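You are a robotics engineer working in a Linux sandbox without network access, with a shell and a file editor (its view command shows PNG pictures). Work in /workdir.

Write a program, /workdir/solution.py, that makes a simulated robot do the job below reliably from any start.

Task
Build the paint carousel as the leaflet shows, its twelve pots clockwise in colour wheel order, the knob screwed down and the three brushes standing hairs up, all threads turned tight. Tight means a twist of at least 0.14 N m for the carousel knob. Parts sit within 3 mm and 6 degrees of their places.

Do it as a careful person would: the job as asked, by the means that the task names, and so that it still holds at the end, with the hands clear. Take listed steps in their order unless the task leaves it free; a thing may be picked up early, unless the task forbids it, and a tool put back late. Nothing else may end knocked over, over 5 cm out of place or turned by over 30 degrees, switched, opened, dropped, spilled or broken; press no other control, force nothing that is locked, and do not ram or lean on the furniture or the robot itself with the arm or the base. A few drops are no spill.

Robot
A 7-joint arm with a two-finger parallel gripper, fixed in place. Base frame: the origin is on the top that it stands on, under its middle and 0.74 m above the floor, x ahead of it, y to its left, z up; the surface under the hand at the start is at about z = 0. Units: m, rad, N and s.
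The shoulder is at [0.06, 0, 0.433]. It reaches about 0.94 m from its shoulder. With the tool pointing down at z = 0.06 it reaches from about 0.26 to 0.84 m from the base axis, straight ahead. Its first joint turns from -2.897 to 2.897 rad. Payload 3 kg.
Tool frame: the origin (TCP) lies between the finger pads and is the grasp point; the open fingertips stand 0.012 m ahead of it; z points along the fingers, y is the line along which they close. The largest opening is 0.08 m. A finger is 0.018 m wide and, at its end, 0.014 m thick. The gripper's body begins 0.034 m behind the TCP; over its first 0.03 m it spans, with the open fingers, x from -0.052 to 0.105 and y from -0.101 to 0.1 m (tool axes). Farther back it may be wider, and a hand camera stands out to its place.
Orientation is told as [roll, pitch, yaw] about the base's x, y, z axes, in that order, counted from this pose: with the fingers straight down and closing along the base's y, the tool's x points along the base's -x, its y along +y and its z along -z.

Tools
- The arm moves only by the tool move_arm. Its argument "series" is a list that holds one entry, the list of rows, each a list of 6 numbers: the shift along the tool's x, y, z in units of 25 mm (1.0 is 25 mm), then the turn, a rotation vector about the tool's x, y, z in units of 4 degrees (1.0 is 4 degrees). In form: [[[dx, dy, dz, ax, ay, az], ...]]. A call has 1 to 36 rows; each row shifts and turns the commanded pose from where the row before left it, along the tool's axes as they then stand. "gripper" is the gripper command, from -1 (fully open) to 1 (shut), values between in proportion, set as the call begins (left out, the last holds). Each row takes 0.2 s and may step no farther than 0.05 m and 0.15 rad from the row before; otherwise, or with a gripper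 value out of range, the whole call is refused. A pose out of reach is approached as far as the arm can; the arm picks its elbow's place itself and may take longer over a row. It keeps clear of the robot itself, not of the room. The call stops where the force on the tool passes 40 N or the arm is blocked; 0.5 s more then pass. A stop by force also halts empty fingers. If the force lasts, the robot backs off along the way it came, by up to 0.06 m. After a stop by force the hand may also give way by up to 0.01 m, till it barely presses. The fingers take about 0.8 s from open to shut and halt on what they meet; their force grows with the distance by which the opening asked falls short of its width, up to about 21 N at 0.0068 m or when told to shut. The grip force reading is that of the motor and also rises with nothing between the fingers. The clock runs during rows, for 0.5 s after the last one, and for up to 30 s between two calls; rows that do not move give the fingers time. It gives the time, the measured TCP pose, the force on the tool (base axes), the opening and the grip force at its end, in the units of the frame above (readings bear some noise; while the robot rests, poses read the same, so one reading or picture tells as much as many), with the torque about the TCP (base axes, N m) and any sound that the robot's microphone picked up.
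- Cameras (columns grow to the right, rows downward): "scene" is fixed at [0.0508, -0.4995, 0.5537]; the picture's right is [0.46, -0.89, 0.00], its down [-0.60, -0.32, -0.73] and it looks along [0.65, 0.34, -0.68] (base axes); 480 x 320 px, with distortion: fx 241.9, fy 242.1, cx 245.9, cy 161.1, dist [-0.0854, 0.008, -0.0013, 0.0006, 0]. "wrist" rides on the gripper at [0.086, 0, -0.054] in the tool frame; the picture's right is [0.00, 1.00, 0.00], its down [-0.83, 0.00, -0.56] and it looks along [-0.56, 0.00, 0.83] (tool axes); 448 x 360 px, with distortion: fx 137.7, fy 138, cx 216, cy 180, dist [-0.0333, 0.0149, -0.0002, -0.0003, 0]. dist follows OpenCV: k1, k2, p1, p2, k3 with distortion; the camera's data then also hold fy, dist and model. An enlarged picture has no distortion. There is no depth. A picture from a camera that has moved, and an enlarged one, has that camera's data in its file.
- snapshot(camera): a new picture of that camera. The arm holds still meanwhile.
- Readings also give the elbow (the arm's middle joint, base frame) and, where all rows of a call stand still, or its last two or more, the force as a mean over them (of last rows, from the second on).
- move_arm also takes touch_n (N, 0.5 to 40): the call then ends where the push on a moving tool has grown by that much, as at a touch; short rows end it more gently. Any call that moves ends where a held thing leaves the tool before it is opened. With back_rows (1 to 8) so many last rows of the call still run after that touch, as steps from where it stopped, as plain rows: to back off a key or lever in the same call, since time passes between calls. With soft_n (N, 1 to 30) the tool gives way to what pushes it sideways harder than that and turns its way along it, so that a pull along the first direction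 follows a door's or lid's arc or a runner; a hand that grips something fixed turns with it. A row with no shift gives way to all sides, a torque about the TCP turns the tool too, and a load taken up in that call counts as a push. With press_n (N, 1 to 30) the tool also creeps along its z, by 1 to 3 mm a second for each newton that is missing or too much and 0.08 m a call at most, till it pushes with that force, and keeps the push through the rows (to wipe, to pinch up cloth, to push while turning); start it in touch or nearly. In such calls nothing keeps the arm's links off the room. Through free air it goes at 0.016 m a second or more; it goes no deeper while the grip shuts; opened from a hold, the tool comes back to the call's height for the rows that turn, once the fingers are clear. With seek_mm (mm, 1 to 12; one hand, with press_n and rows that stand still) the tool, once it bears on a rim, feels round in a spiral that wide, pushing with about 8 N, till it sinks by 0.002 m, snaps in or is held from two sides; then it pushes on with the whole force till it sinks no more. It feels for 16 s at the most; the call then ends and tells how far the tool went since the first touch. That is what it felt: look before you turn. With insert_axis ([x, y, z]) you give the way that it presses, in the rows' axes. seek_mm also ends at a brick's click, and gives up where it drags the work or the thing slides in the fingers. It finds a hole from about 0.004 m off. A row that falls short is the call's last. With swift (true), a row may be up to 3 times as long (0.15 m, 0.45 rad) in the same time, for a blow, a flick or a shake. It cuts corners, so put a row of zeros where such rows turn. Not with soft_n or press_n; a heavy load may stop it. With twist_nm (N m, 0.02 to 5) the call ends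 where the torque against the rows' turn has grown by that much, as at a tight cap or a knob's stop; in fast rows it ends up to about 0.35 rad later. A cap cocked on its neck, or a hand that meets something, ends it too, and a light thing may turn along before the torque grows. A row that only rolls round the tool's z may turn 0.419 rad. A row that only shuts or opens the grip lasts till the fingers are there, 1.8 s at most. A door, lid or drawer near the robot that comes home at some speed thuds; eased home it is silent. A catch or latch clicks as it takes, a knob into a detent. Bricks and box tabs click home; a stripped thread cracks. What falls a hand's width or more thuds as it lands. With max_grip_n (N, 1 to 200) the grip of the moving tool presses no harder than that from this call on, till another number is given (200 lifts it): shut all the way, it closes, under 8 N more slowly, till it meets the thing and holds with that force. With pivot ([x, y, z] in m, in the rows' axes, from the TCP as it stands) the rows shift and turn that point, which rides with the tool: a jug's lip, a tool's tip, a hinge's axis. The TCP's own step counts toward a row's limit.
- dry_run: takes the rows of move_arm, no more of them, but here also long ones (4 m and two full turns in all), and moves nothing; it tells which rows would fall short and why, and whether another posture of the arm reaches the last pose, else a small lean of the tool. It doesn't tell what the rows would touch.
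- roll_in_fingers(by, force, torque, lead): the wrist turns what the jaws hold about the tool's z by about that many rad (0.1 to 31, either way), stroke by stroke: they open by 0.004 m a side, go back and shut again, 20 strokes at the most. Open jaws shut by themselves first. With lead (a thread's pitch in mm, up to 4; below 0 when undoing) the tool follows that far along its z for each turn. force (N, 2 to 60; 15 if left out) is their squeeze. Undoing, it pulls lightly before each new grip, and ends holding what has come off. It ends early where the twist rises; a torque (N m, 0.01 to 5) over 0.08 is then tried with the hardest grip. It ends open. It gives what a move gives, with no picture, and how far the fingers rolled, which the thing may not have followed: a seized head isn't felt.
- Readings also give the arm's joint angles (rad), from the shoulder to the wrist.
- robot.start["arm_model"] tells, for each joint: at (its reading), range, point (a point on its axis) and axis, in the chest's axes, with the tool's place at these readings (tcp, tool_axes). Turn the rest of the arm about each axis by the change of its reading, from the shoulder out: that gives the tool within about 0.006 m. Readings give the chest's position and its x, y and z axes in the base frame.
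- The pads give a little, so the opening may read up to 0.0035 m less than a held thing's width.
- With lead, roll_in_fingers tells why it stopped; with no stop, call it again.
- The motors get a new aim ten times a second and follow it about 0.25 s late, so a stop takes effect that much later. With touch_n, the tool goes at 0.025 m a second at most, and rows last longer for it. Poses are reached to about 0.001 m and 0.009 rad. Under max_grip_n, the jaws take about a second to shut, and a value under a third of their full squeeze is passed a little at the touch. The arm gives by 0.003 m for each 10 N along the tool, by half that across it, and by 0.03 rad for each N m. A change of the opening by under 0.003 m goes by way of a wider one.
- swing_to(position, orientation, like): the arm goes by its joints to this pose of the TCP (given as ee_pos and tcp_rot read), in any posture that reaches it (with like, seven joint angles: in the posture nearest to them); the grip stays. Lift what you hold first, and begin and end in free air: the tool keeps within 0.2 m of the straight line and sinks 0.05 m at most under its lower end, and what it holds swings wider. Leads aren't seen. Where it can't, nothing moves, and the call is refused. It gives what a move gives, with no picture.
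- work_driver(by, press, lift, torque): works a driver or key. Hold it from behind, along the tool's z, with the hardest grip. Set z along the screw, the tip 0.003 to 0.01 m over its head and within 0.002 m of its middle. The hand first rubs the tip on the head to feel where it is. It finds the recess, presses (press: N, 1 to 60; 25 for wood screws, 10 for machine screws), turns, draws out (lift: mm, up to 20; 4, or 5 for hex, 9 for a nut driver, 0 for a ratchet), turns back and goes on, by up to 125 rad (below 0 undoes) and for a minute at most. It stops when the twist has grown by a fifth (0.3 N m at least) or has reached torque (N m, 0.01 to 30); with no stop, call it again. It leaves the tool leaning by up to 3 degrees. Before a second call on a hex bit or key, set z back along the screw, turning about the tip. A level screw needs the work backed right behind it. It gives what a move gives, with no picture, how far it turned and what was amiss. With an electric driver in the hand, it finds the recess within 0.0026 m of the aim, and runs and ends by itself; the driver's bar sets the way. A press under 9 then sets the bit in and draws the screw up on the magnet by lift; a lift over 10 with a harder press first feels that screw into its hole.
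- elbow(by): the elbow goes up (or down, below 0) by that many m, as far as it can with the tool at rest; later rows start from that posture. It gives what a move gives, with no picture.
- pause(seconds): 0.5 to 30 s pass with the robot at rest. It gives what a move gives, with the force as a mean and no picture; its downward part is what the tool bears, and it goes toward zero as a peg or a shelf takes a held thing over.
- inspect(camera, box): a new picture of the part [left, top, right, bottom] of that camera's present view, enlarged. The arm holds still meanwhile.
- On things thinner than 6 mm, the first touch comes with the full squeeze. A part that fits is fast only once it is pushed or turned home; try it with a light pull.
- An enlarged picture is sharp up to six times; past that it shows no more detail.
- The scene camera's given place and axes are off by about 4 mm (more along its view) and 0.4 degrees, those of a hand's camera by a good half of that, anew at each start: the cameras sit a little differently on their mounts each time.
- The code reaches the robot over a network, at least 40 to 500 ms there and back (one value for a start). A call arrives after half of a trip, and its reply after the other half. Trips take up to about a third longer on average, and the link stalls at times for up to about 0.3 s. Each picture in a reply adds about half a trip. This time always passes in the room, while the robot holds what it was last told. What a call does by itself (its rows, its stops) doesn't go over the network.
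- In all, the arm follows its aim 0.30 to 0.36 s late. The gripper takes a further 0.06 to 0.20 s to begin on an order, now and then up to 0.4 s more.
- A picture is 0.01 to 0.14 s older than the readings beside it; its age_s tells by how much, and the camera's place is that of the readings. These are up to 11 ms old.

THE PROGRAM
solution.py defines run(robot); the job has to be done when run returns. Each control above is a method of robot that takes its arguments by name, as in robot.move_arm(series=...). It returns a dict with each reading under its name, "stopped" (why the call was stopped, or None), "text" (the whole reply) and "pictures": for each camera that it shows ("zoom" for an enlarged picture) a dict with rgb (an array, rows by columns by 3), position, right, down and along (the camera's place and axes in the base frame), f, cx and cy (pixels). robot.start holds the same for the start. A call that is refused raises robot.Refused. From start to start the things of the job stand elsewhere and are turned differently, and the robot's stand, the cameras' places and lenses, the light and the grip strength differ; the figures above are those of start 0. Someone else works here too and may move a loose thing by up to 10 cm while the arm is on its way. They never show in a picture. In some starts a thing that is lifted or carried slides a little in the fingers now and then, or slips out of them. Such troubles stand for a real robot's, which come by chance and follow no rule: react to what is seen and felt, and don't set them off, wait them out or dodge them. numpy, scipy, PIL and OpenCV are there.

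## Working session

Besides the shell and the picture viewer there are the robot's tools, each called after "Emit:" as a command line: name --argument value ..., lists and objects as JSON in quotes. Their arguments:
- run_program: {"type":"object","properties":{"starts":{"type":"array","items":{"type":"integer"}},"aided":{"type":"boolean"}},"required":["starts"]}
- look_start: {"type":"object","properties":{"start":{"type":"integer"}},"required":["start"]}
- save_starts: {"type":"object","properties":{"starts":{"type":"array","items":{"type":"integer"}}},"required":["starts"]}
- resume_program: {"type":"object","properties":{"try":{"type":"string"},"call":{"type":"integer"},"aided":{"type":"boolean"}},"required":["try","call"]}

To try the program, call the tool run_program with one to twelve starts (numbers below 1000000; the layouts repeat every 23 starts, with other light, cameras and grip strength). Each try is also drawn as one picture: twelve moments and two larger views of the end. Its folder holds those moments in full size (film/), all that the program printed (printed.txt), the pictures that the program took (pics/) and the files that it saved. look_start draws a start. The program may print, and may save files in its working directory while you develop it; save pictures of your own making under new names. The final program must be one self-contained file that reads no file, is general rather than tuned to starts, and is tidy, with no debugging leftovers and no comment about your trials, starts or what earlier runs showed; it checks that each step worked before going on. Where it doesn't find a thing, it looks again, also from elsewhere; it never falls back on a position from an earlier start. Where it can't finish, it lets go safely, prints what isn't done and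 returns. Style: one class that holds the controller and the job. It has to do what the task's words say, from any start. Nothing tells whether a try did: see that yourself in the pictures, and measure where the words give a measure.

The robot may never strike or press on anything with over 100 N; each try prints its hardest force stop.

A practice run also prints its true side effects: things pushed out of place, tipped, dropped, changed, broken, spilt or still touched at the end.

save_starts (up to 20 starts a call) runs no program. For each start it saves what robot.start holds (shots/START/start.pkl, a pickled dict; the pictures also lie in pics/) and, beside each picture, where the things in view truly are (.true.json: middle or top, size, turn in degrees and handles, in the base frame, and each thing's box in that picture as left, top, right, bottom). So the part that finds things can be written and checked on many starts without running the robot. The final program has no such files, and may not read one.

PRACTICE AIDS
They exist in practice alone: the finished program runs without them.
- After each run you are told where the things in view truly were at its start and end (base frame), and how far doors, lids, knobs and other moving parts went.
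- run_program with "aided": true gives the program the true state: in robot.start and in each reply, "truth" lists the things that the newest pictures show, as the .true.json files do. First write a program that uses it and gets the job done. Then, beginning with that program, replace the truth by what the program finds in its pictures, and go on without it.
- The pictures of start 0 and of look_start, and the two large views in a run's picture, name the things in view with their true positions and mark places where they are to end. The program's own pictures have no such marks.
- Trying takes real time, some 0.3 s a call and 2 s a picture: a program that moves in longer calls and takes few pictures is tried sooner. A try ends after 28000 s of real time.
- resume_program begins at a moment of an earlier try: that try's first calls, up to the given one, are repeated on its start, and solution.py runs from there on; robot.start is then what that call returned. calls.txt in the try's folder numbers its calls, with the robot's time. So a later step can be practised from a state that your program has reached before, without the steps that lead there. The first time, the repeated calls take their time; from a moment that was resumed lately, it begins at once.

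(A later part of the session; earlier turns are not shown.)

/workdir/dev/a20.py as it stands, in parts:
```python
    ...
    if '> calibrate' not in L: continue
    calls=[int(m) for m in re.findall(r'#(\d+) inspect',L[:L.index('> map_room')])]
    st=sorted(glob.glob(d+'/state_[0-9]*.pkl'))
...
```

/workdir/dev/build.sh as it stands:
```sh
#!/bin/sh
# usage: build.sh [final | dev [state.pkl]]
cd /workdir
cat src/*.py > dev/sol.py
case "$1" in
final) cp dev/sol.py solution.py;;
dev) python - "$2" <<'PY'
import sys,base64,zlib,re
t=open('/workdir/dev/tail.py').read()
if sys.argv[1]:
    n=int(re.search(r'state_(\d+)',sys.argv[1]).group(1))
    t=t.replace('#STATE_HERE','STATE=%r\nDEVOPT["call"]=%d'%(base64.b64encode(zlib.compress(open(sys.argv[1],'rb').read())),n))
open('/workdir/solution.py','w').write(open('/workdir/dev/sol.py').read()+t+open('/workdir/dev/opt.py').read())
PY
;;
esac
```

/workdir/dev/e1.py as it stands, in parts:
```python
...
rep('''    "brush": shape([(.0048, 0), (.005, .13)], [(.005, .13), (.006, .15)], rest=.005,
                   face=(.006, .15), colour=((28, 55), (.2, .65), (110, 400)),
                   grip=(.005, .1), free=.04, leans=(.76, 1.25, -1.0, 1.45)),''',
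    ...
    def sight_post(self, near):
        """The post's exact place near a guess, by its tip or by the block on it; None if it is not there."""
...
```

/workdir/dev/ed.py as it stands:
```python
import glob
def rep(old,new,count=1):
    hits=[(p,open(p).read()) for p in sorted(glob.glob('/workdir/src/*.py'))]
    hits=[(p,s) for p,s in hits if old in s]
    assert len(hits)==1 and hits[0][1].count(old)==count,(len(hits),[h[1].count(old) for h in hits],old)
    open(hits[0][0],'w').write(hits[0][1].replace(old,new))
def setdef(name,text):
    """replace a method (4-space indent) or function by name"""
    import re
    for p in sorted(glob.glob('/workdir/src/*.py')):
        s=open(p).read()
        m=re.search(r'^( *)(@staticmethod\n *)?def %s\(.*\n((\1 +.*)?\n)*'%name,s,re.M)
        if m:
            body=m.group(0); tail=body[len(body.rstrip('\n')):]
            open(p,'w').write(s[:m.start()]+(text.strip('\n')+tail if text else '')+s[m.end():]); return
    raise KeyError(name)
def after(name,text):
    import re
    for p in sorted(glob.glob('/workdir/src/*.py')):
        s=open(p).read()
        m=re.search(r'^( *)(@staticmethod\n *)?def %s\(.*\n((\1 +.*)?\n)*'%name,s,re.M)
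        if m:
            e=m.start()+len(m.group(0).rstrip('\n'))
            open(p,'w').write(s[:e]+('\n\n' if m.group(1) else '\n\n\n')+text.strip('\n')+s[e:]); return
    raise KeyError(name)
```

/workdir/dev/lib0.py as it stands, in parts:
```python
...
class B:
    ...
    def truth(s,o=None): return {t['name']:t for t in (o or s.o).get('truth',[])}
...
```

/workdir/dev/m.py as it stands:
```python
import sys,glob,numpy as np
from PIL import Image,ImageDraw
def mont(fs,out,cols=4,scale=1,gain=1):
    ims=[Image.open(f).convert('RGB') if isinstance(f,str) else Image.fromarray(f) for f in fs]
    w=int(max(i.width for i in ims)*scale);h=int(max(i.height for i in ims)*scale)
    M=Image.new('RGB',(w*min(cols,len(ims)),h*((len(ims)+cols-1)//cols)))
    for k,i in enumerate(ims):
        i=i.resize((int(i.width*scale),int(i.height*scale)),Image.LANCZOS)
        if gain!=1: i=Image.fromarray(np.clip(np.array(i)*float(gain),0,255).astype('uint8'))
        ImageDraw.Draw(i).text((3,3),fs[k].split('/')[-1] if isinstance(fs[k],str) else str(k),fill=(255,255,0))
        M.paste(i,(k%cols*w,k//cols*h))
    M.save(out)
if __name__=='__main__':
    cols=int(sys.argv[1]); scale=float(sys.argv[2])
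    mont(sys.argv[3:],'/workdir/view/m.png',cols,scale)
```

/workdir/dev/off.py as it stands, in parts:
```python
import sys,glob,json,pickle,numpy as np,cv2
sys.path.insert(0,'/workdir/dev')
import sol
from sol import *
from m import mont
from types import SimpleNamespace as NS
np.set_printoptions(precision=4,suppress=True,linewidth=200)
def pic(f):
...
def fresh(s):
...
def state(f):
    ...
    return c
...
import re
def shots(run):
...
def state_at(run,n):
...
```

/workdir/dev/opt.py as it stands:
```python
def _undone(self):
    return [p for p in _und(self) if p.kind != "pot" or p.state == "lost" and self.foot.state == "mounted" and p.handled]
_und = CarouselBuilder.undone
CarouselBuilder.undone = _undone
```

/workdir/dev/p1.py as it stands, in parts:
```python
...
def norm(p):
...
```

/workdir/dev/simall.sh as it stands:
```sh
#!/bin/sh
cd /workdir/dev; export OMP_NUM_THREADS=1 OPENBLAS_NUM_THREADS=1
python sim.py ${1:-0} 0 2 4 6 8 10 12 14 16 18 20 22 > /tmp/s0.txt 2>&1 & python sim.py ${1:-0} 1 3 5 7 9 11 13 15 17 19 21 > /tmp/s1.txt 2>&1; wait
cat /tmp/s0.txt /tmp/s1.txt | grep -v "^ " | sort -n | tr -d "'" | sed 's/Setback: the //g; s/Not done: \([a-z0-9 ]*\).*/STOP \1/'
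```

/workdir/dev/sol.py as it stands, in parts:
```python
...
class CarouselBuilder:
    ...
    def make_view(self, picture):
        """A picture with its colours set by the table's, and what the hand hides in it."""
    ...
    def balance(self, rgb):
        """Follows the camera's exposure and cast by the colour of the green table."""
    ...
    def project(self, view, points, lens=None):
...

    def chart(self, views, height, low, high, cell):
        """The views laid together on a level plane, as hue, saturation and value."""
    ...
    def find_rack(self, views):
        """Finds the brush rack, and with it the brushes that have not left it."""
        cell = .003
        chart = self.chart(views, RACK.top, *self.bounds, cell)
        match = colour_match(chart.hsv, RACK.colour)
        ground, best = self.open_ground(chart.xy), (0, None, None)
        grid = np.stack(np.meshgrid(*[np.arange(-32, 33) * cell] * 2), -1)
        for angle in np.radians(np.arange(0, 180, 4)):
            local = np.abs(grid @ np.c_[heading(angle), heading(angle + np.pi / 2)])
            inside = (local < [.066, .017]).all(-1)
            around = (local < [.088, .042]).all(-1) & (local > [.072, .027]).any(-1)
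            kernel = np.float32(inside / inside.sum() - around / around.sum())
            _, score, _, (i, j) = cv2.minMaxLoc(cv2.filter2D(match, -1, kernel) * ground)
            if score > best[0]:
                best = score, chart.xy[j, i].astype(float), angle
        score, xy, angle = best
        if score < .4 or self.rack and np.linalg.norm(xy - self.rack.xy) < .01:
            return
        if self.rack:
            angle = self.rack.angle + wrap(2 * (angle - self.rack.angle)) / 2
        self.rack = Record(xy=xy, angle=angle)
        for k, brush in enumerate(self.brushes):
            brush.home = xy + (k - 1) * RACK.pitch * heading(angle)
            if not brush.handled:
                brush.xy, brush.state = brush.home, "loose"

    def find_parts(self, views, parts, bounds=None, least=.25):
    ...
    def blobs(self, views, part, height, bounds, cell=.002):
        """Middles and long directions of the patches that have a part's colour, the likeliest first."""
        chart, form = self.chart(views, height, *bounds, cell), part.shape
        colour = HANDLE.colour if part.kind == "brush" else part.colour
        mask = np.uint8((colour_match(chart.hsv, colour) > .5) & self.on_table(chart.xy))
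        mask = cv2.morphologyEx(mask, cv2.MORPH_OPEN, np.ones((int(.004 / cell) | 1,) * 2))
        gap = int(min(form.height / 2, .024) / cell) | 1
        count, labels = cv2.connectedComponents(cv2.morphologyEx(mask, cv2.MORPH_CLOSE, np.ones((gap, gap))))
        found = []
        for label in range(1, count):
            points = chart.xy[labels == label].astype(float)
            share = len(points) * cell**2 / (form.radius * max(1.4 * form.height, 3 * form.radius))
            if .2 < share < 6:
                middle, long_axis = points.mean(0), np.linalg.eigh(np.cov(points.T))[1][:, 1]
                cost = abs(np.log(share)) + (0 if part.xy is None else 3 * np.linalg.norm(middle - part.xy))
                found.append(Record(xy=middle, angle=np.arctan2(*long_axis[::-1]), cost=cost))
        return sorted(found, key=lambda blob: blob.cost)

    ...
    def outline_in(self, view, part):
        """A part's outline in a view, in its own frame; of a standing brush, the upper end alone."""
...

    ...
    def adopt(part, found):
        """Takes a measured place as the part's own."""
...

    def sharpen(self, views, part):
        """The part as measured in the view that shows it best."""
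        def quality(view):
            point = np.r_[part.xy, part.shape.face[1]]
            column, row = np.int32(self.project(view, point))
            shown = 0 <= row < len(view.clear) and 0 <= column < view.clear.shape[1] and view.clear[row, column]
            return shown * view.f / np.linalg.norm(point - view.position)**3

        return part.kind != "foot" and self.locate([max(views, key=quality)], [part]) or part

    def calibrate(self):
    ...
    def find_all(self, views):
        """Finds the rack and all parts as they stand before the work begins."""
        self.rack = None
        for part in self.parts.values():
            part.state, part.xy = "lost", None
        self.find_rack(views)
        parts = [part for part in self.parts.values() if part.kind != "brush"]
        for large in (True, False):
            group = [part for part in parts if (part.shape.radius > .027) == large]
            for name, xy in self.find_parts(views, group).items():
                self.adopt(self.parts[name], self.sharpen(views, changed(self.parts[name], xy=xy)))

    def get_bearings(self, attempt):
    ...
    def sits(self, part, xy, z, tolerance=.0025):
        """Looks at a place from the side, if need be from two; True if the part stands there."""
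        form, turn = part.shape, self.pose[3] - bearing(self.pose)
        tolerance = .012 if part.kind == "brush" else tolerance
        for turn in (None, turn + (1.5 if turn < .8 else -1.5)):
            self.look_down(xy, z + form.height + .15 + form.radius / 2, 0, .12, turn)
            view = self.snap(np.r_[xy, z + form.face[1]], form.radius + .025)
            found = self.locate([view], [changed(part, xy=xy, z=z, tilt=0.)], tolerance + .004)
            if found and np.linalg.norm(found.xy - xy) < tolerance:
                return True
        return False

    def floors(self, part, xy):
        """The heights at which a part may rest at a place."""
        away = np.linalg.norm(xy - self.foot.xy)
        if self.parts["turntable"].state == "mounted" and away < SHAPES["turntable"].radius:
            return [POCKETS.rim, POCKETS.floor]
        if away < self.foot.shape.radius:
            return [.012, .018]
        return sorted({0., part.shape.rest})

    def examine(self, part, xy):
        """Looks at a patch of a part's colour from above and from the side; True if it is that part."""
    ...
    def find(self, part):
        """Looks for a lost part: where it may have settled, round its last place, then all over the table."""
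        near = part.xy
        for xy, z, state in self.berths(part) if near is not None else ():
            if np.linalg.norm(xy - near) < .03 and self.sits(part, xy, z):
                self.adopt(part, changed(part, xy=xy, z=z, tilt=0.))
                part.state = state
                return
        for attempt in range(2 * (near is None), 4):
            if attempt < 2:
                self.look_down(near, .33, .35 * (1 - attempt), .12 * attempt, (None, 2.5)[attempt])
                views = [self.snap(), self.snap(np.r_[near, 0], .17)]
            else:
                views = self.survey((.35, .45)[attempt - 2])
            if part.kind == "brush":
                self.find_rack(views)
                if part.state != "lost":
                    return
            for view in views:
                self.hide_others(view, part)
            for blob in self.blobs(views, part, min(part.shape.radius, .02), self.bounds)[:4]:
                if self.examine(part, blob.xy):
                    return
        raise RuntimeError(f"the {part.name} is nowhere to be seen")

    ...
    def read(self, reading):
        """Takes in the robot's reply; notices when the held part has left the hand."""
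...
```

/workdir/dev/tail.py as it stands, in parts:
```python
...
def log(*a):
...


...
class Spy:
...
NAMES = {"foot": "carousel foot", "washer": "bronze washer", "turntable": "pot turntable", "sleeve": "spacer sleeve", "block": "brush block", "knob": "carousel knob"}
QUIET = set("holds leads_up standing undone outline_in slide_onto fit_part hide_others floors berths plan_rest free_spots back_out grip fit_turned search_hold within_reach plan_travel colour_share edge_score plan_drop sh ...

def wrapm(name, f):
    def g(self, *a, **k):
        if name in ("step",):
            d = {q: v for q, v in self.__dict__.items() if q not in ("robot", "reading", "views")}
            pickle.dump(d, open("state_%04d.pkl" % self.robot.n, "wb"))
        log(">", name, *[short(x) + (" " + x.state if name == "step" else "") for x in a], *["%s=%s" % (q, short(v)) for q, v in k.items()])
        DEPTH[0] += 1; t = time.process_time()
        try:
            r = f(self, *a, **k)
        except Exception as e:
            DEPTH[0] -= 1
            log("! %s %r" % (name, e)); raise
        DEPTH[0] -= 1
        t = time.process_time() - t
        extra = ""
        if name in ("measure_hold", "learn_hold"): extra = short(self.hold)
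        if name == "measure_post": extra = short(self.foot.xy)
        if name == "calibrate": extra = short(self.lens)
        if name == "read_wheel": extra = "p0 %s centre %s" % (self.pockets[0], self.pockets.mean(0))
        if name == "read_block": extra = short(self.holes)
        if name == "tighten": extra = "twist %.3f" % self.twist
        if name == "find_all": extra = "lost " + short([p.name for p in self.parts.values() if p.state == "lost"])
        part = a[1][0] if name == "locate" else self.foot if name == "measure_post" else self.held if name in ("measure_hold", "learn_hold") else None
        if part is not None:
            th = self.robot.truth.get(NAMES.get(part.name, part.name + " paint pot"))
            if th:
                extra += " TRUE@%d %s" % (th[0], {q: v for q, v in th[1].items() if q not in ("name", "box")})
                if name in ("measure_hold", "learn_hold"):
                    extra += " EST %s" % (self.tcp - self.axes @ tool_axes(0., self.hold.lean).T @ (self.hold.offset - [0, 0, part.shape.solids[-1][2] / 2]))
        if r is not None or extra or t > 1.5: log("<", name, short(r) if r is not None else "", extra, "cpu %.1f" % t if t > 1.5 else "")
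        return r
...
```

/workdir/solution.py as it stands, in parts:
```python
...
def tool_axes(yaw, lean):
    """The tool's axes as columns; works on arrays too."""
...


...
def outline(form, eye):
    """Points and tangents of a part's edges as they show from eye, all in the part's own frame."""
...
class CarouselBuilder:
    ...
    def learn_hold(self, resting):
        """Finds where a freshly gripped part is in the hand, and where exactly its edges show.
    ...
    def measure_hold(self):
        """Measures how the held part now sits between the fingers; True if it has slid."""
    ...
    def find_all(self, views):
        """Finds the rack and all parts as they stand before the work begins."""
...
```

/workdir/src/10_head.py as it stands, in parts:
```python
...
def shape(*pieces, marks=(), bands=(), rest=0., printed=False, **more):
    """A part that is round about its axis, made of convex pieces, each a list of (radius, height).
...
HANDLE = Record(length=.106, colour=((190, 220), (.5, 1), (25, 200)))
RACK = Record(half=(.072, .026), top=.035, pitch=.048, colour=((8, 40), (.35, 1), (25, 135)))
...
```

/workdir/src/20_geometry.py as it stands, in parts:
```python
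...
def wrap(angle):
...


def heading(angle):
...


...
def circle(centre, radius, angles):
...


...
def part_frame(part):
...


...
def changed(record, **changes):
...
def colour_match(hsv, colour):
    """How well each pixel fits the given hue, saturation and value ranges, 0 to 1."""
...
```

View /workdir/view/m.png

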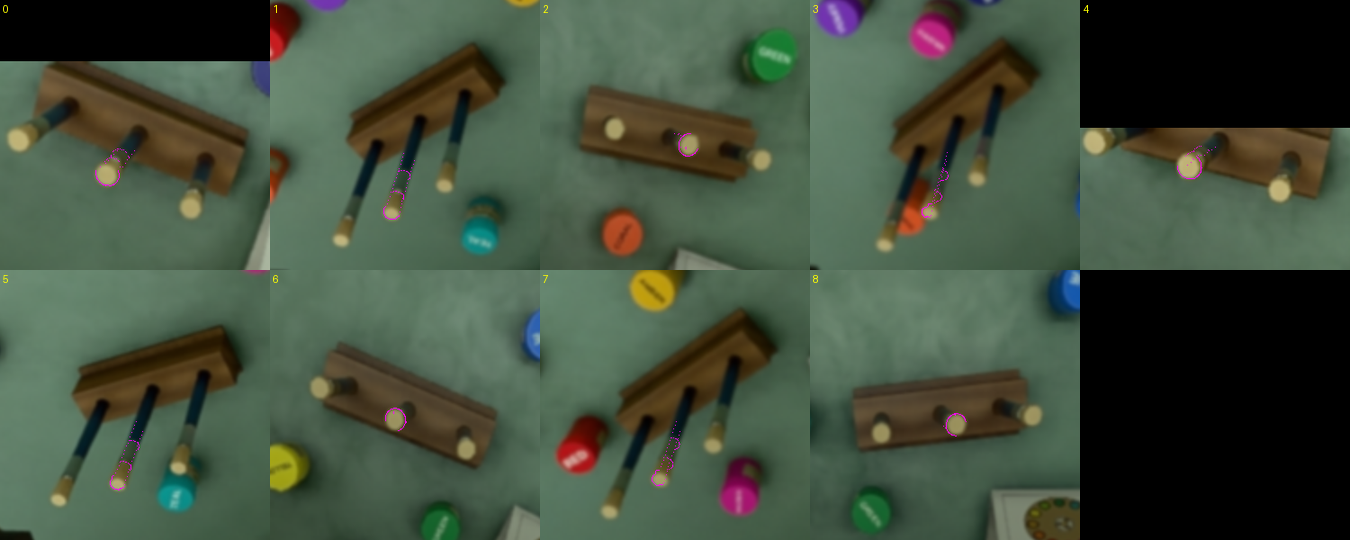

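```bash
cd /workdir/dev; cat > e2.py <<'E'
from ed import *
rep('''        if score < .4 or self.rack and np.linalg.norm(xy - self.rack.xy) < .01:
            return
        if self.rack:
            angle = self.rack.angle + wrap(2 * (angle - self.rack.angle)) / 2
        self.rack = Record(xy=xy, angle=angle)
        for k, brush in enumerate(self.brushes):
            brush.home = xy + (k - 1) * RACK.pitch * heading(angle)
            if not brush.handled:
                brush.xy, brush.state = brush.home, "loose"
''','''        if score < .4:
            return
        if self.rack:
            angle = self.rack.angle + wrap(2 * (angle - self.rack.angle)) / 2
        holes, shifts = np.outer([-1, 0, 1], RACK.pitch * heading(angle)), []
        for brush, hole in zip(self.brushes, holes):
            found = not brush.handled and self.sharpen(views, changed(brush, xy=xy + hole, z=brush.shape.rest), .022)
            if found:
                self.adopt(brush, found)
                shifts.append(found.xy - xy - hole)
        if shifts or not self.rack or np.linalg.norm(xy - self.rack.xy) > .025:
            self.rack = Record(xy=xy + np.median(shifts or [0], 0), angle=angle)
            for brush, hole in zip(self.brushes, holes):
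                brush.home = self.rack.xy + hole
''')
rep('''    def sharpen(self, views, part):
        """The part as measured in the view that shows it best."""''','''    def sharpen(self, views, part, window=.012):
        """The part as measured in the view that shows it best; None if it does not show there."""''')
rep('''point = np.r_[part.xy, part.shape.face[1]]''','''point = np.r_[part.xy, part.z + part.shape.face[1]]''')
rep('''        return part.kind != "foot" and self.locate([max(views, key=quality)], [part]) or part
''','''        return self.locate([max(views, key=quality)], [part], window)
''')
rep('''                self.adopt(self.parts[name], self.sharpen(views, changed(self.parts[name], xy=xy)))
''','''                guess = changed(self.parts[name], xy=xy)
                self.adopt(self.parts[name], name != "foot" and self.sharpen(views, guess) or guess)
''')
rep('''        near = part.xy
        for xy, z, state''','''        near = part.home if part.xy is None else part.xy
        for xy, z, state''')
E
python e2.py; sh build.sh; cat > a21.py <<'E'
from off import *
import sys
ims=[]
for d in sorted(glob.glob('/workdir/runs/03[345]_start*')):
    run=d.split('/')[-1]
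    L=open(d+'/log.txt',errors='ignore').read()
    F=shots(run)
    for m in list(re.finditer(r'> examine (brush \d) \[([^\]]*)\]',L))[:4]:
        seg=L[m.end():]; seg=seg[:re.search('[<!] examine',seg).start()]
        calls=[int(k) for k in re.findall(r'#(\d+) inspect',seg)]
        if len(calls)<2: continue
        c=state_at(run,calls[0]); c.opening=.026; c.look_down=lambda *a,**k:None
        it=iter(calls); V=[]
        def snap(*a):
            V.append(c.make_view(pic(F[next(it)]))); return V[-1]
        c.snap=snap; b=c.parts[m.group(1)]; b.state='lost'
        loc=c.locate
        def locate(*a):
            c.res=loc(*a); return c.res
        c.locate=locate; c.res=None
        ok=c.examine(b,np.array([float(t) for t in m.group(2).split()])); f=c.res
        print(len(ims),run,calls,ok,f and (f.xy,round(f.z,4),round(f.tilt,2),round(f.facing,2),round(f.score,2)),flush=True)
        v=V[0]; im=np.clip(v.rgb,0,255).astype('uint8'); im[v.clear==0]//=2
        if f:
            P,_=c.outline_in(v,f); t,s=part_frame(f)
            for q in c.project(v,P@t.T+s): cv2.circle(im,tuple(int(round(t)) for t in q),1,(255,0,255),-1)
        ims.append(im)
mont(ims,'/workdir/view/m.png',4,.8)
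E
python a21.py
```

```text
0 035_start30 [399, 402] True (array([0.6751, 0.36  ]), 0.005, np.float64(1.54), np.float64(1.96), np.float64(0.45))
1 035_start30 [451, 455] False None
2 035_start30 [462, 466] False None
3 035_start30 [504, 508] False None
4 035_start32 [445, 451] False None
5 035_start36 [454, 458] True (array([ 0.5086, -0.0161]), 0.0, 1.57, np.float64(-0.51), np.float64(0.47))
6 035_start36 [525, 529] False None
7 035_start36 [537, 541] True (array([0.3894, 0.0373]), 0.0, 1.57, np.float64(0.19), np.float64(0.38))
8 035_start39 [561, 565] True (array([0.0854, 0.6342]), 0.0, 1.57, np.float64(-1.65), np.float64(0.68))
9 035_start39 [624, 628] False None
10 035_start39 [704, 708] True (array([0.1117, 0.7093]), 0.0, np.float64(1.52), np.float64(1.47), np.float64(0.81))
11 035_start43 [371, 375] True (array([-0.1416,  0.4336]), 0.005, 1.57, np.float64(1.57), np.float64(0.58))
12 035_start45 [366, 370] False None
```

View /workdir/view/m.png

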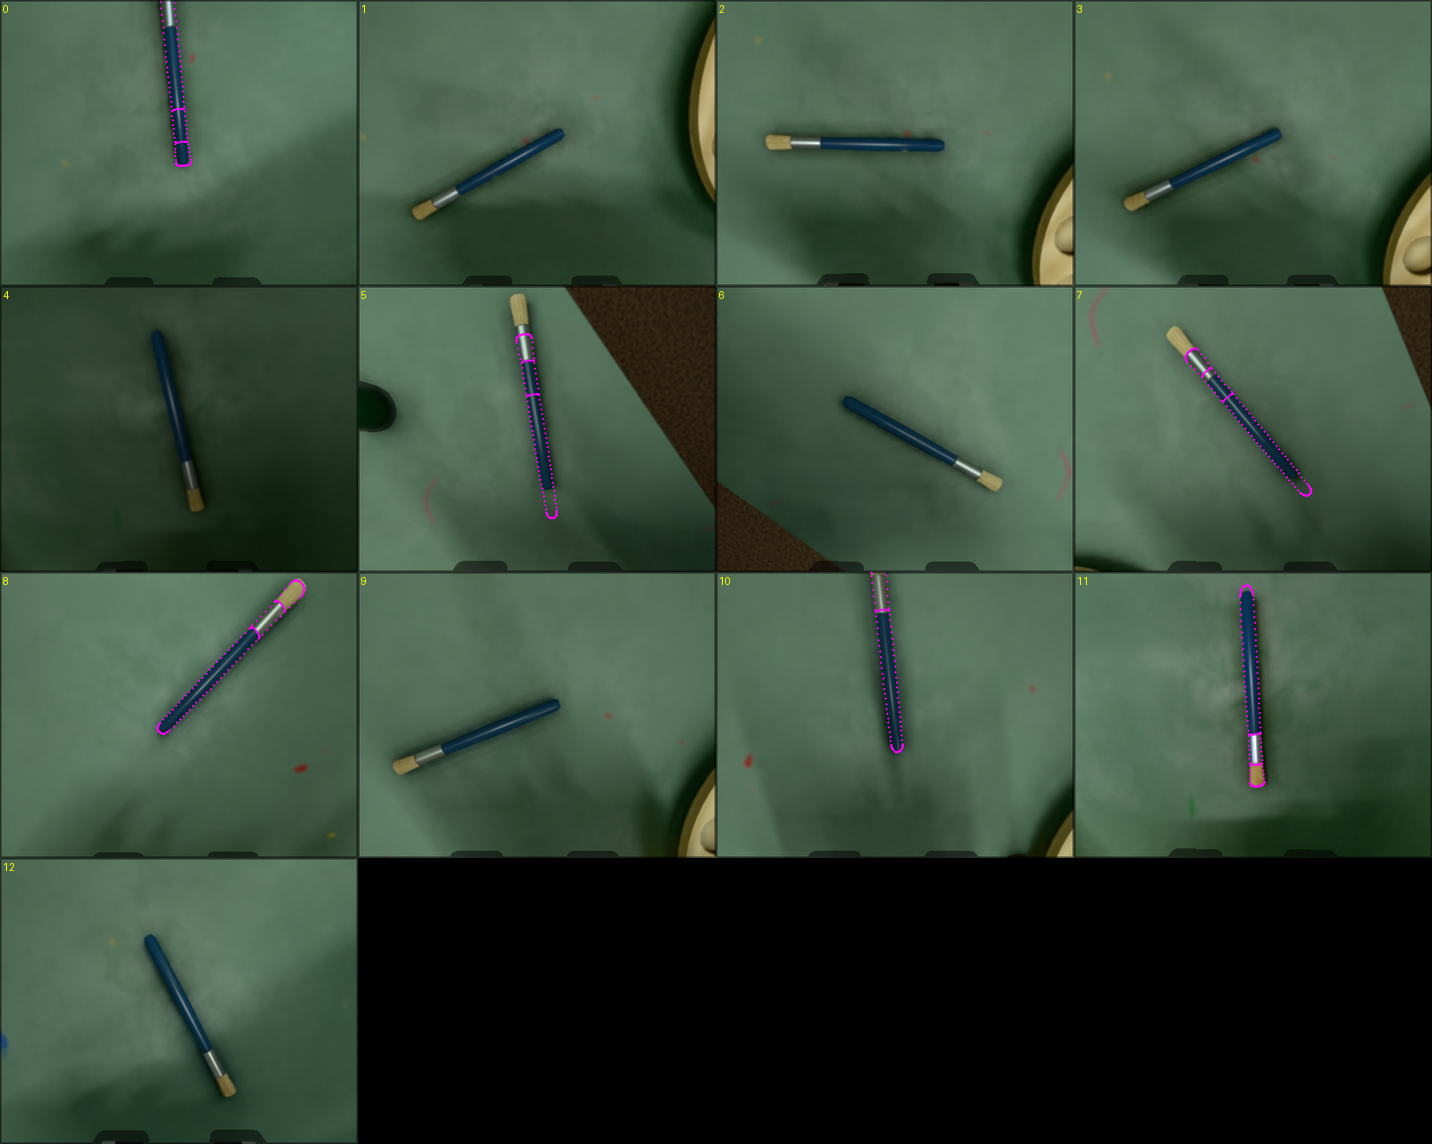

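```bash
cd /workdir/dev; cat > a22.py <<'E'
from off import *
ims=[]
for run,n in (('035_start30',451),('035_start30',462),('035_start32',445),('035_start36',454),('035_start36',525),('035_start36',537),('035_start39',624),('035_start45',366)):
    c=state_at(run,n); c.opening=.026; v=c.make_view(pic(shots(run)[n])); b=c.parts['brush 2']
    xy=v.position[:2]; B=c.blobs([v],changed(b,xy=xy),.0063,(xy-.14,xy+.14),.001)
    ch=c.chart([v],.0063,xy-.14,xy+.14,.001); m=colour_match(ch.hsv,HANDLE.colour)>.5
    im=np.clip(ch.rgb,0,255).astype('uint8'); im[m]=(255,0,0); h=colour_match(ch.hsv,b.colour)>.5; im[h]=(255,255,0)
    u=(B[0].xy-xy+.14)/.001; cv2.circle(im,tuple(np.int32(u)),2,(255,255,255),-1)
    P=ch.xy[m]; a=(P-B[0].xy)@heading(B[0].angle); print(run,n,a.min(),a.max(),B[0].angle,b.xy)
    ims.append(im)
mont(ims,'/workdir/view/m.png',4,1.2)
E
python a22.py
```

```text
035_start30 451 -0.08666325535820935 0.01786846662936832 1.5293955274417073 [0.66  0.396]
035_start30 462 -0.018177093801704423 0.08734127707548939 1.4011001041377062 [0.66  0.396]
035_start32 445 -0.01971775974606193 0.08521833490796754 1.6984576653830321 [0.586 0.449]
035_start36 454 -0.08654298379393228 0.019135092628159534 2.623466018098944 [ 0.5524 -0.0411]
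035_start36 525 -0.07653811767667815 0.02910401382345186 -2.9996037241128475 [0.412 0.04 ]
035_start36 537 -0.0794005186822513 0.02547393958053227 -2.980463502385741 [0.412 0.04 ]
035_start39 624 -0.08642732495227254 0.01911149699075228 2.902124075786959 [-0.141  0.382]
035_start45 366 -0.0307975305817308 0.07406836111591714 3.0910477861929717 [0.42  0.046]
```

View /workdir/view/m.png

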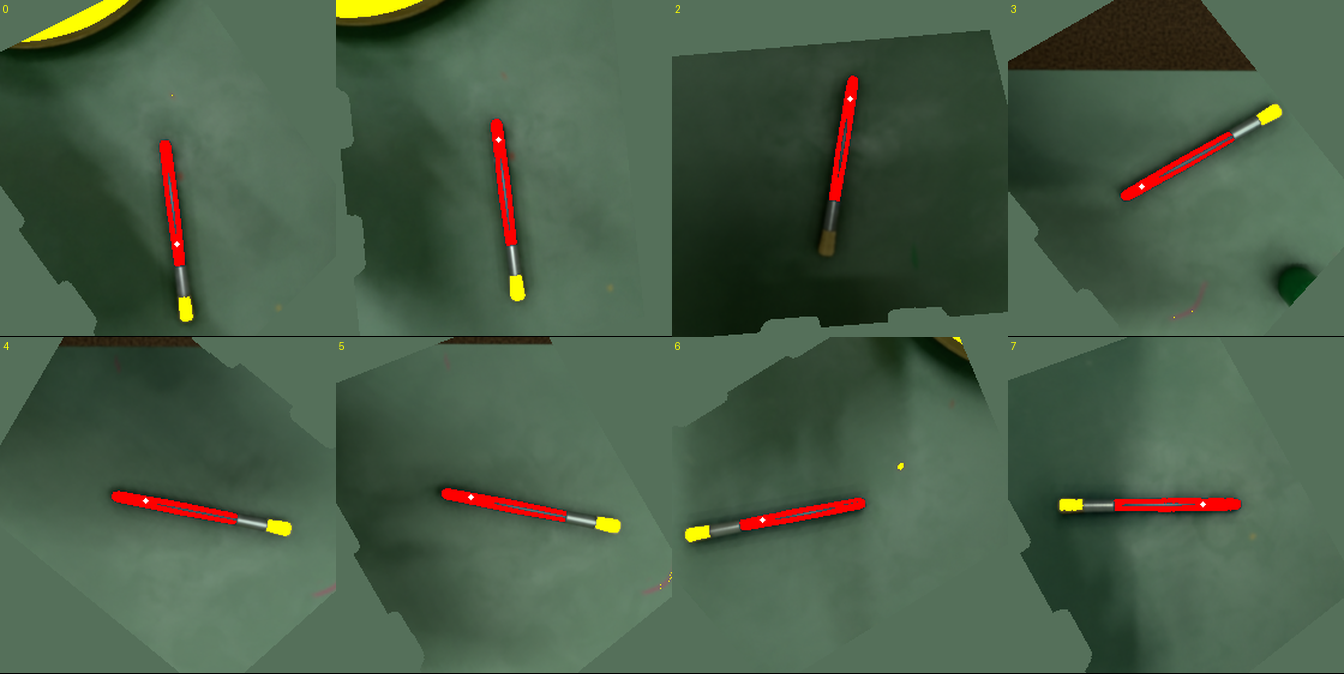

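```bash
cd /workdir/dev; cat > a23.py <<'E'
from off import *
tot=0;bad=[]
for d in sorted(glob.glob('/workdir/runs/03[45]_start*')):
    run=d.split('/')[-1]
    try: c=state_at(run,10000)
    except Exception: continue
    F=shots(run); out=[]
    for n,f in list(F.items())[::2]:
        rgb=cv2.imread(f)[...,::-1].astype(np.float32)+1
        c.gain=None; c.balance(rgb); tot+=1
        if c.gain is None:
            px=rgb[::4,::4].reshape(-1,3); t=np.log(px[:,[0,2]]/px[:,1:2]); g=(t[:,0]<-.08)&(t[:,1]<0)&(t[:,0]>-.7)
            if g.mean()>.4: out.append((n,round(g.mean(),2),(np.median(t[g],0)-c.tint).round(2).tolist(),int(np.median(px[g,1])))); bad.append(np.uint8(rgb-1))
    print(run,c.tint,len(F)//2,out[:6],len(out))
mont(bad[::max(1,len(bad)//12)][:12],'/workdir/view/m.png',4,.6)
E
python a23.py
```

```text
034_start35 [-0.2083 -0.1312] 14 [] 0
034_start37 [-0.1582 -0.1487] 24 [] 0
035_start28 [-0.1875 -0.1285] 14 [(53, np.float64(0.41), [-0.1899999976158142, -0.23000000417232513], 51)] 1
035_start30 [-0.1785 -0.1915] 144 [] 0
035_start32 [-0.2252 -0.1326] 73 [(231, np.float64(0.95), [-0.14000000059604645, -0.25999999046325684], 61), (280, np.float64(0.89), [-0.10000000149011612, -0.20000000298023224], 58), (459, np.float64(0.7), [-0.11999999731779099, -0.15000000596046448], 71), (467, np.float64(0.82), [-0.14000000059604645, -0.18000000715255737], 67)] 4
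035_start34 [-0.1593 -0.1823] 290 [(151, np.float64(0.84), [-0.14000000059604645, -0.20999999344348907], 57), (267, np.float64(0.89), [-0.1599999964237213, -0.20999999344348907], 58)] 2
035_start36 [-0.1762 -0.1724] 143 [(79, np.float64(0.79), [-0.18000000715255737, -0.4399999976158142], 59), (91, np.float64(0.6), [-0.18000000715255737, -0.7099999785423279], 42)] 2
035_start39 [-0.2105 -0.1232] 130 [] 0
035_start43 [-0.1714 -0.1568] 79 [(239, np.float64(0.83), [-0.23000000417232513, -0.18000000715255737], 46), (389, np.float64(0.76), [-0.11999999731779099, -0.1599999964237213], 61)] 2
035_start45 [-0.2293 -0.087 ] 87 [(261, np.float64(0.72), [-0.25999999046325684, -0.1599999964237213], 56)] 1
```

View /workdir/view/m.png

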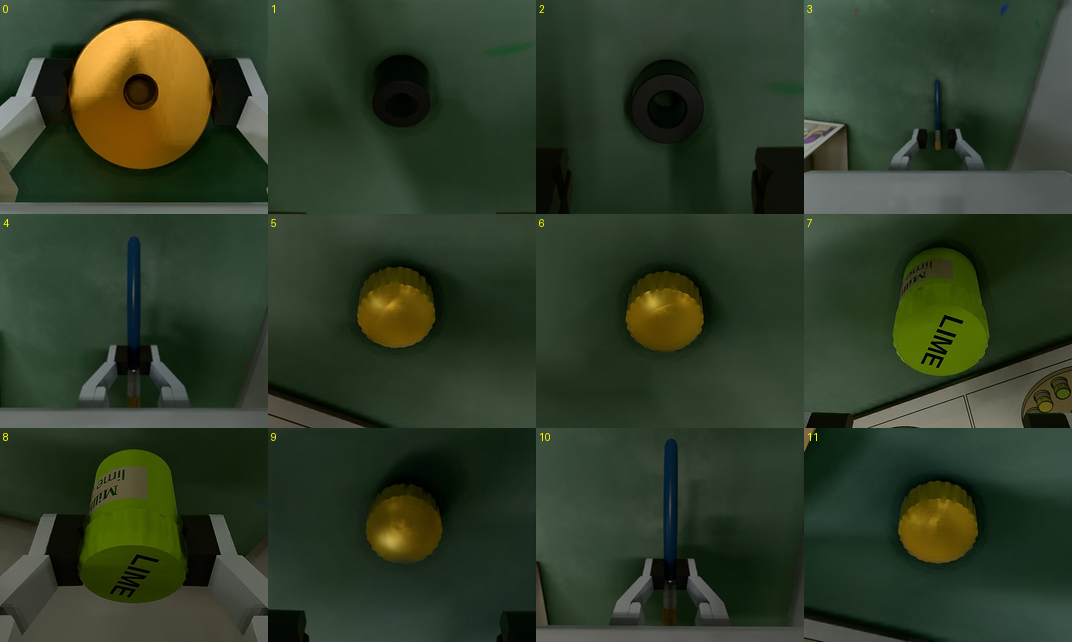

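```bash
cd /workdir/dev; cat > e3.py <<'E'
from ed import *
rep('''        mask = cv2.morphologyEx(mask, cv2.MORPH_OPEN, np.ones((int(.004 / cell) | 1,) * 2))
        gap = int(min(form.height / 2, .024) / cell) | 1
        count, labels = cv2.connectedComponents(cv2.morphologyEx(mask, cv2.MORPH_CLOSE, np.ones((gap, gap))))
''','''        for operation, size in ((cv2.MORPH_CLOSE, .004), (cv2.MORPH_OPEN, .004),
                                (cv2.MORPH_CLOSE, min(form.height / 2, .024))):
            mask = cv2.morphologyEx(mask, operation, np.ones((int(size / cell) | 1,) * 2))
        count, labels = cv2.connectedComponents(mask)
''')
rep('colour=((28, 55), (.2, .65), (110, 400))','colour=((28, 55), (.2, .65), (85, 400))')
rep('''        return sorted({0., part.shape.rest})''','''        return [0.] if part.kind == "brush" else sorted({0., part.shape.rest})''')
E
python e3.py; sh build.sh; python a21.py
```

```text
0 035_start30 [399, 402] True (array([0.6745, 0.3615]), 0.0, 1.57, np.float64(-1.18), np.float64(0.6))
1 035_start30 [451, 455] True (array([0.66  , 0.3884]), 0.0, 1.57, np.float64(1.45), np.float64(0.47))
2 035_start30 [462, 466] True (array([0.6598, 0.3885]), 0.0, 1.57, np.float64(1.45), np.float64(0.48))
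3 035_start30 [504, 508] True (array([0.6623, 0.3936]), 0.0, 1.57, np.float64(1.87), np.float64(0.5))
4 035_start32 [445, 451] True (array([-0.1417,  0.4492]), 0.0, 1.57, np.float64(1.73), np.float64(0.54))
5 035_start36 [454, 458] True (array([ 0.5306, -0.0285]), 0.0, np.float64(1.53), np.float64(-0.52), np.float64(0.65))
6 035_start36 [525, 529] True (array([0.408 , 0.0414]), 0.0, 1.57, np.float64(0.19), np.float64(0.59))
7 035_start36 [537, 541] True (array([0.408, 0.041]), 0.0, 1.57, np.float64(0.19), np.float64(0.57))
8 035_start39 [561, 565] True (array([0.0853, 0.6342]), 0.0, 1.57, np.float64(-1.65), np.float64(0.68))
9 035_start39 [624, 628] True (array([0.121 , 0.7065]), 0.0, 1.57, np.float64(2.96), np.float64(0.58))
10 035_start39 [704, 708] True (array([0.1116, 0.7092]), 0.0, np.float64(1.53), np.float64(1.47), np.float64(0.74))
11 035_start43 [371, 375] True (array([-0.1417,  0.4337]), 0.0, np.float64(1.54), np.float64(1.56), np.float64(0.56))
12 035_start45 [366, 370] True (array([0.1693, 0.6749]), 0.0, 1.57, np.float64(3.14), np.float64(0.59))
```

View /workdir/view/m.png

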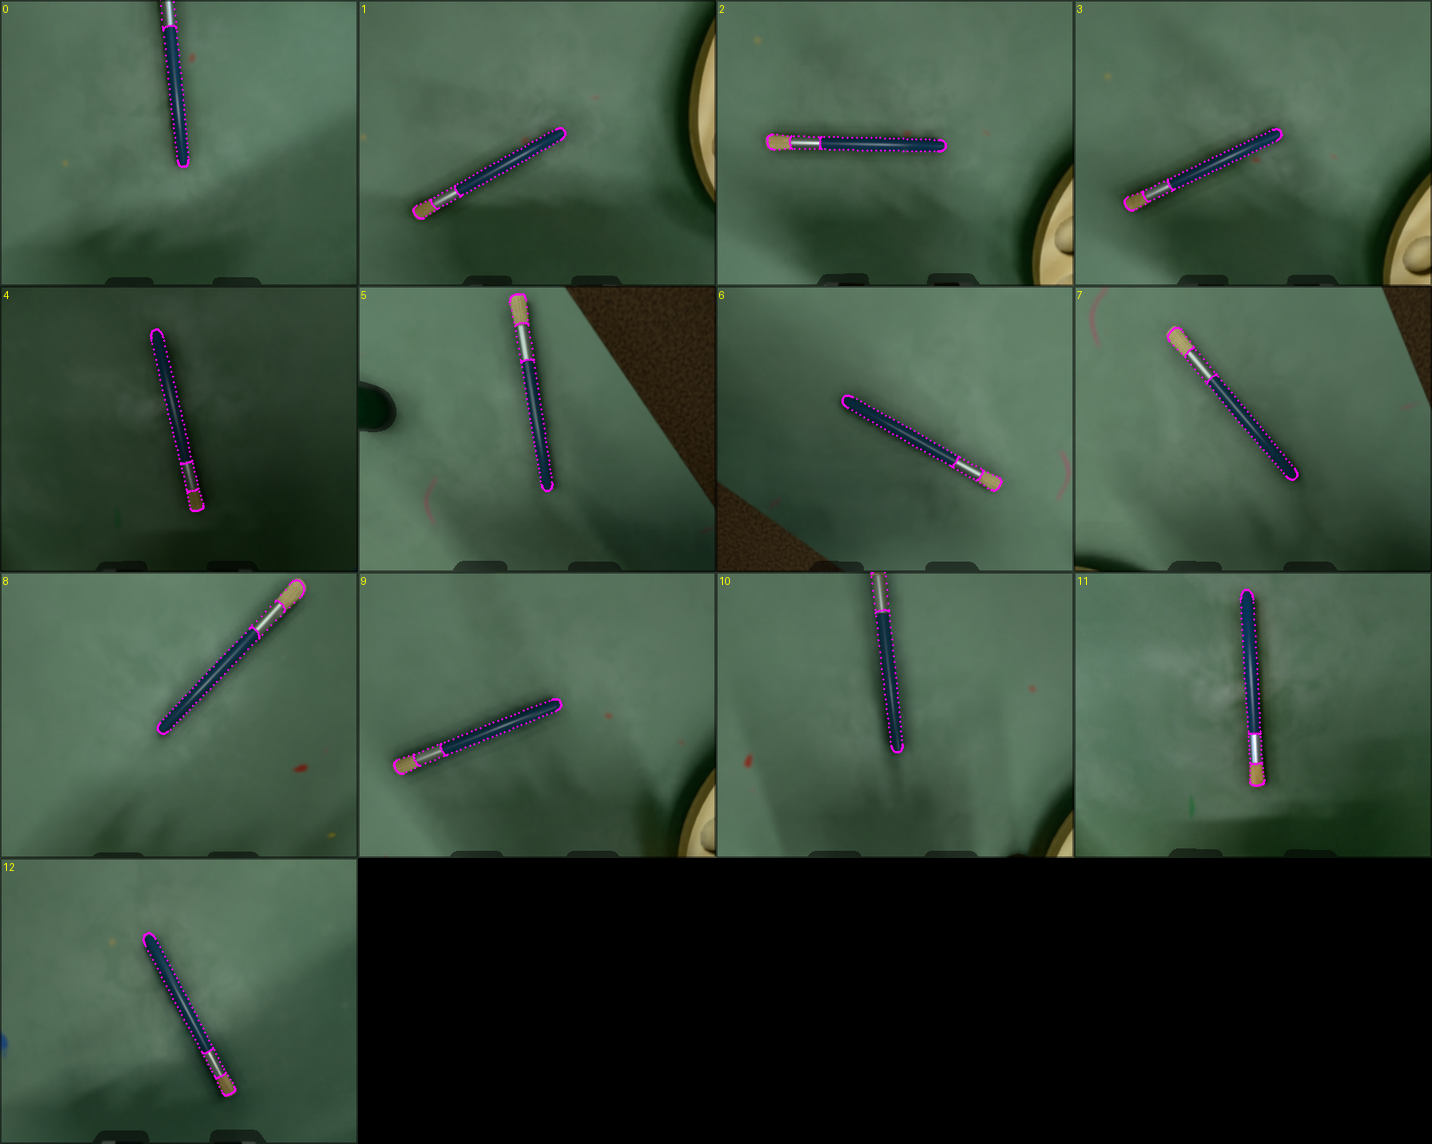

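```bash
cd /workdir/dev; cat > a24.py <<'E'
from off import *
ims=[]
for d in sorted(glob.glob('/workdir/runs/03[345]_start*')):
    run=d.split('/')[-1]
    L=open(d+'/log.txt',errors='ignore').read()
    F=shots(run)
    for m in list(re.finditer(r'> sits (brush \d) \[([^\]]*)\] 0.1000',L))[:5]:
        seg=L[m.end():]; seg=seg[:re.search('[<!] sits',seg).start()]
        calls=[int(k) for k in re.findall(r'#(\d+) inspect',seg)]
        for n in calls[:1]:
            c=state_at(run,n); c.opening=.026; v=c.make_view(pic(F[n])); b=c.parts[m.group(1)]
            xy=np.array([float(t) for t in m.group(2).split()])
            g=changed(b,xy=xy,z=.1,tilt=0.)
            f0=c.locate([v],[g],.016); f=c.locate([v],[g],.016,True)
            print(len(ims),run,n,f0 and ((f0.xy-xy).round(4),round(f0.score,2)),f and ((f.xy-xy).round(4),round(f.z,4),round(f.tilt,3),round(f.score,2)),flush=True)
            im=np.clip(v.rgb,0,255).astype('uint8'); im[v.clear==0]//=2
            for ff,col in ((g,(0,255,255)),(f,(255,0,255))):
              if ff:
                P,_=c.outline_in(v,ff); t,s=part_frame(ff)
                for q in c.project(v,P@t.T+s): cv2.circle(im,tuple(int(round(t)) for t in q),1,col,-1)
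            ims.append(im)
mont(ims[:16],'/workdir/view/m.png',4,.75)
E
python a24.py
```

```text
0 035_start30 347 (array([0.0039, 0.0001]), np.float64(0.76)) (array([ 0.0013, -0.0008]), 0.1, 0.0, np.float64(0.85))
1 035_start30 562 (array([-0.0006,  0.0021]), np.float64(0.82)) (array([-0.0006, -0.0005]), 0.1, 0.0, np.float64(0.86))
2 035_start32 500 (array([ 0.0007, -0.001 ]), np.float64(0.76)) (array([0.0015, 0.0008]), 0.1, np.float64(0.027), np.float64(0.8))
3 035_start34 367 (array([-0.0061, -0.0102]), np.float64(0.72)) (array([-0.0042, -0.0065]), 0.1, np.float64(0.067), np.float64(0.86))
4 035_start34 379 (array([-0.0075, -0.0101]), np.float64(0.61)) (array([-0.0029, -0.0072]), np.float64(0.1031), np.float64(0.079), np.float64(0.86))
5 035_start34 450 (array([-0.0064, -0.0102]), np.float64(0.77)) (array([-0.0045, -0.0062]), 0.1, np.float64(0.065), np.float64(0.92))
6 035_start34 532 (array([-0.0064, -0.01  ]), np.float64(0.76)) (array([-0.0044, -0.0062]), 0.1, np.float64(0.065), np.float64(0.88))
7 035_start34 614 (array([-0.0073, -0.0101]), np.float64(0.58)) (array([-0.0029, -0.0068]), 0.1, np.float64(0.08), np.float64(0.85))
8 035_start36 361 (array([-0.0008,  0.    ]), np.float64(0.73)) (array([-0.0024, -0.0028]), np.float64(0.1037), 0.0, np.float64(0.84))
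9 035_start36 633 (array([-0.0074, -0.0073]), np.float64(0.72)) (array([-0.0012, -0.0006]), np.float64(0.1049), np.float64(0.072), np.float64(0.77))
10 035_start39 750 (array([0.    , 0.0024]), np.float64(0.79)) (array([0.0008, 0.    ]), 0.1, 0.0, np.float64(0.89))
11 035_start45 407 (array([ 0.0049, -0.0024]), np.float64(0.58)) (array([ 0.0027, -0.0008]), 0.1, np.float64(0.05), np.float64(0.76))
```

View /workdir/view/m.png

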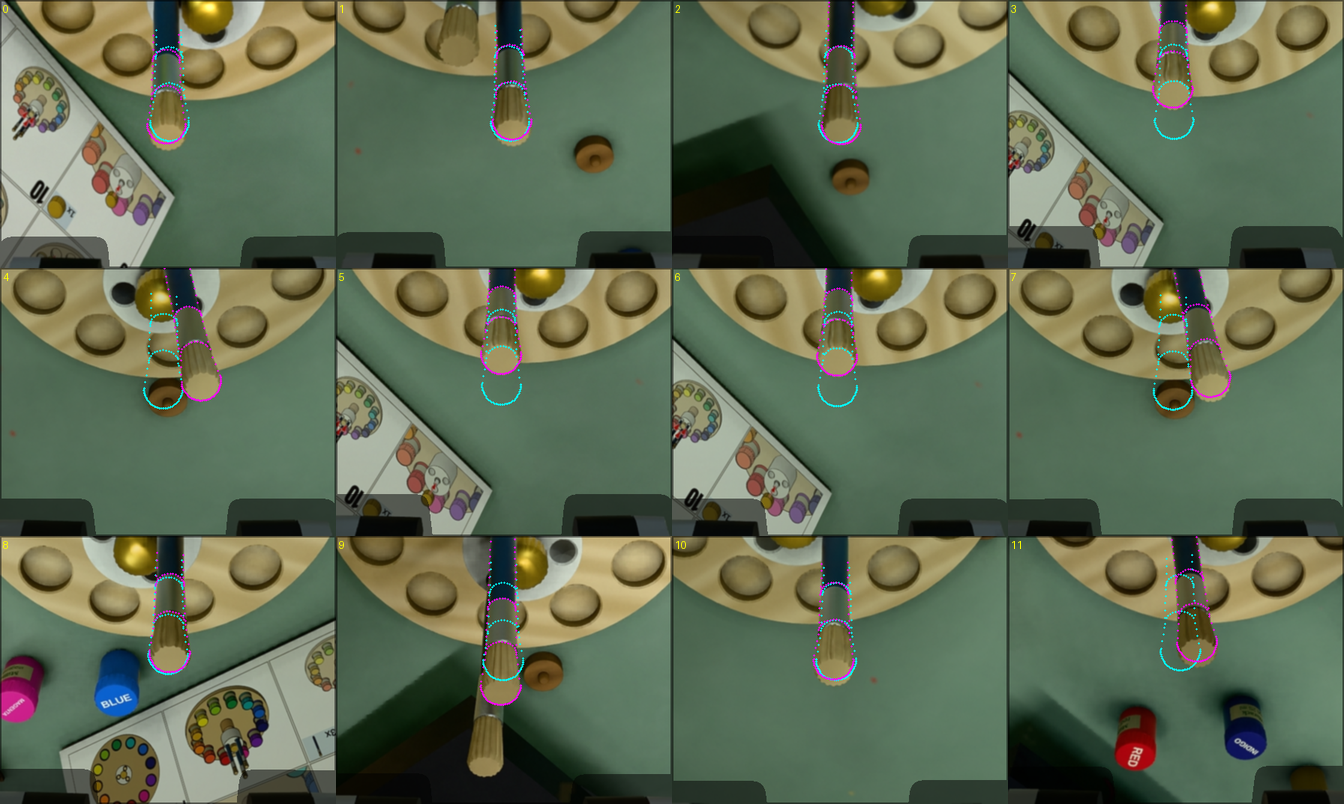

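```bash
cd /workdir/dev; cat > e4.py <<'E'
from ed import *
rep('''tilt=0.)], tolerance + .004)''','''tilt=0.)], tolerance + .004, part.kind == "brush")''')
E
python e4.py; sh build.sh; sed -i 's/def set_post.*//' sim.py; time sh simall.sh 1
```

```text
0 26s [aside red] []
1 23s [aside orange, aside knob] []
2 25s [aside amber, aside knob] []
3 46s [aside orange, aside lime, aside knob] []
4 34s [aside amber, aside violet, aside knob] []
5 36s [aside yellow, aside indigo, aside sleeve, aside knob] []
6 37s [aside violet, magenta take 0.8 SW, magenta leave 8.4 z0.031 l1.00] []
7 38s [aside yellow, aside blue, aside violet, aside block, red take 0.6 SW] []
8 37s [aside teal, aside sleeve, magenta take 0.5 SW] []
9 27s [aside orange, aside yellow, aside green, aside block, aside sleeve] []
10 26s [] []
11 25s [aside orange, aside sleeve, aside knob, red take 3.4 SW, green take 0.4 SW] []
12 35s [aside knob, red take 0.2 SW, orange take 2.0 SW] []
13 29s [aside lime, aside green, aside block, aside sleeve] []
14 26s [aside blue, aside sleeve] []
15 42s [aside sleeve, orange take 0.5 SW] []
16 35s [aside lime, aside knob, knob take 0.0 SW] []
17 27s [knob take 5.6 SW, aside knob] []
18 26s [] []
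19 23s [aside orange, aside amber, aside green, aside indigo, aside knob, violet take 2.3 SW] []
20 34s [aside coral, aside sleeve, aside knob] []
21 26s [aside amber] []
22 41s [aside blue, aside violet, aside sleeve] []
real	6m23.083s
user	11m51.544s
sys	0m6.015s
```

```bash
cd /workdir/dev; cat > a25.py <<'E'
from off import *
run='035_start28'; d='/workdir/runs/'+run
L=open(d+'/log.txt',errors='ignore').read(); F=shots(run)
c=state_at(run,40); c.opening=.08
V=[c.make_view(pic(F[int(m)])) for m in re.findall(r'#(\d+) inspect',L[:L.index('> map_room')])]
c.find_all(V); print(c.rack,[(b.xy,b.state,b.home) for b in c.brushes]); c.foot.state='mounted'
c.snap=lambda *a:c.make_view(pic(F[42])); print(c.sight_post(c.foot.xy))
c.held=c.parts['washer']; c.opening=.0511; c.tcp=np.array([0.2483, 0.1181, 0.0187]); c.axes=tool_axes(.7135,.721); c.pose=np.r_[c.tcp,.7135,.721]
c.hold=NS(offset=np.array([-.0002,0,.0067]),lean=.721,tilt=0.,outline=None); c.snap=lambda *a:c.make_view(pic(F[53]))
c.learn_hold(True); print(c.hold.offset,len(c.hold.outline[0])); print(c.measure_hold()); c.hold.outline=None; print(c.measure_hold(),c.hold.offset)
E
python a25.py; python - <<'E'
s=open('/workdir/dev/tail.py').read()
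s=s.replace('''        if r is not None or extra or t > 1.5''','''        if part is not None and part.kind == "brush":
            extra += " TRUE " + str([(n, th["centre"], th["tilt"]) for k, (n, th) in self.robot.truth.items() if "brush" in k and "block" not in k and "rack" not in k and n > self.robot.n - 3])
        if r is not None or extra or t > 1.5''')
s=s.replace('QUIET = set("','QUIET = set("sight_post ')
open('/workdir/dev/tail.py','w').write(s)
E
: > opt.py; sh build.sh dev; python -c "import ast;ast.parse(open('/workdir/solution.py').read())"
```

```text
namespace(xy=array([0.5968, 0.4651]), angle=np.float64(3.07177948351002)) [(array([0.6438, 0.4605]), 'loose', array([0.6447, 0.4618])), (array([0.5969, 0.4651]), 'loose', array([0.5968, 0.4651])), (array([0.5489, 0.4704]), 'loose', array([0.5489, 0.4685]))]
[0.2769 0.2711]
[0.0019 0.0001 0.0067] 86
False
True [0.0016 0.0001 0.0072]
```

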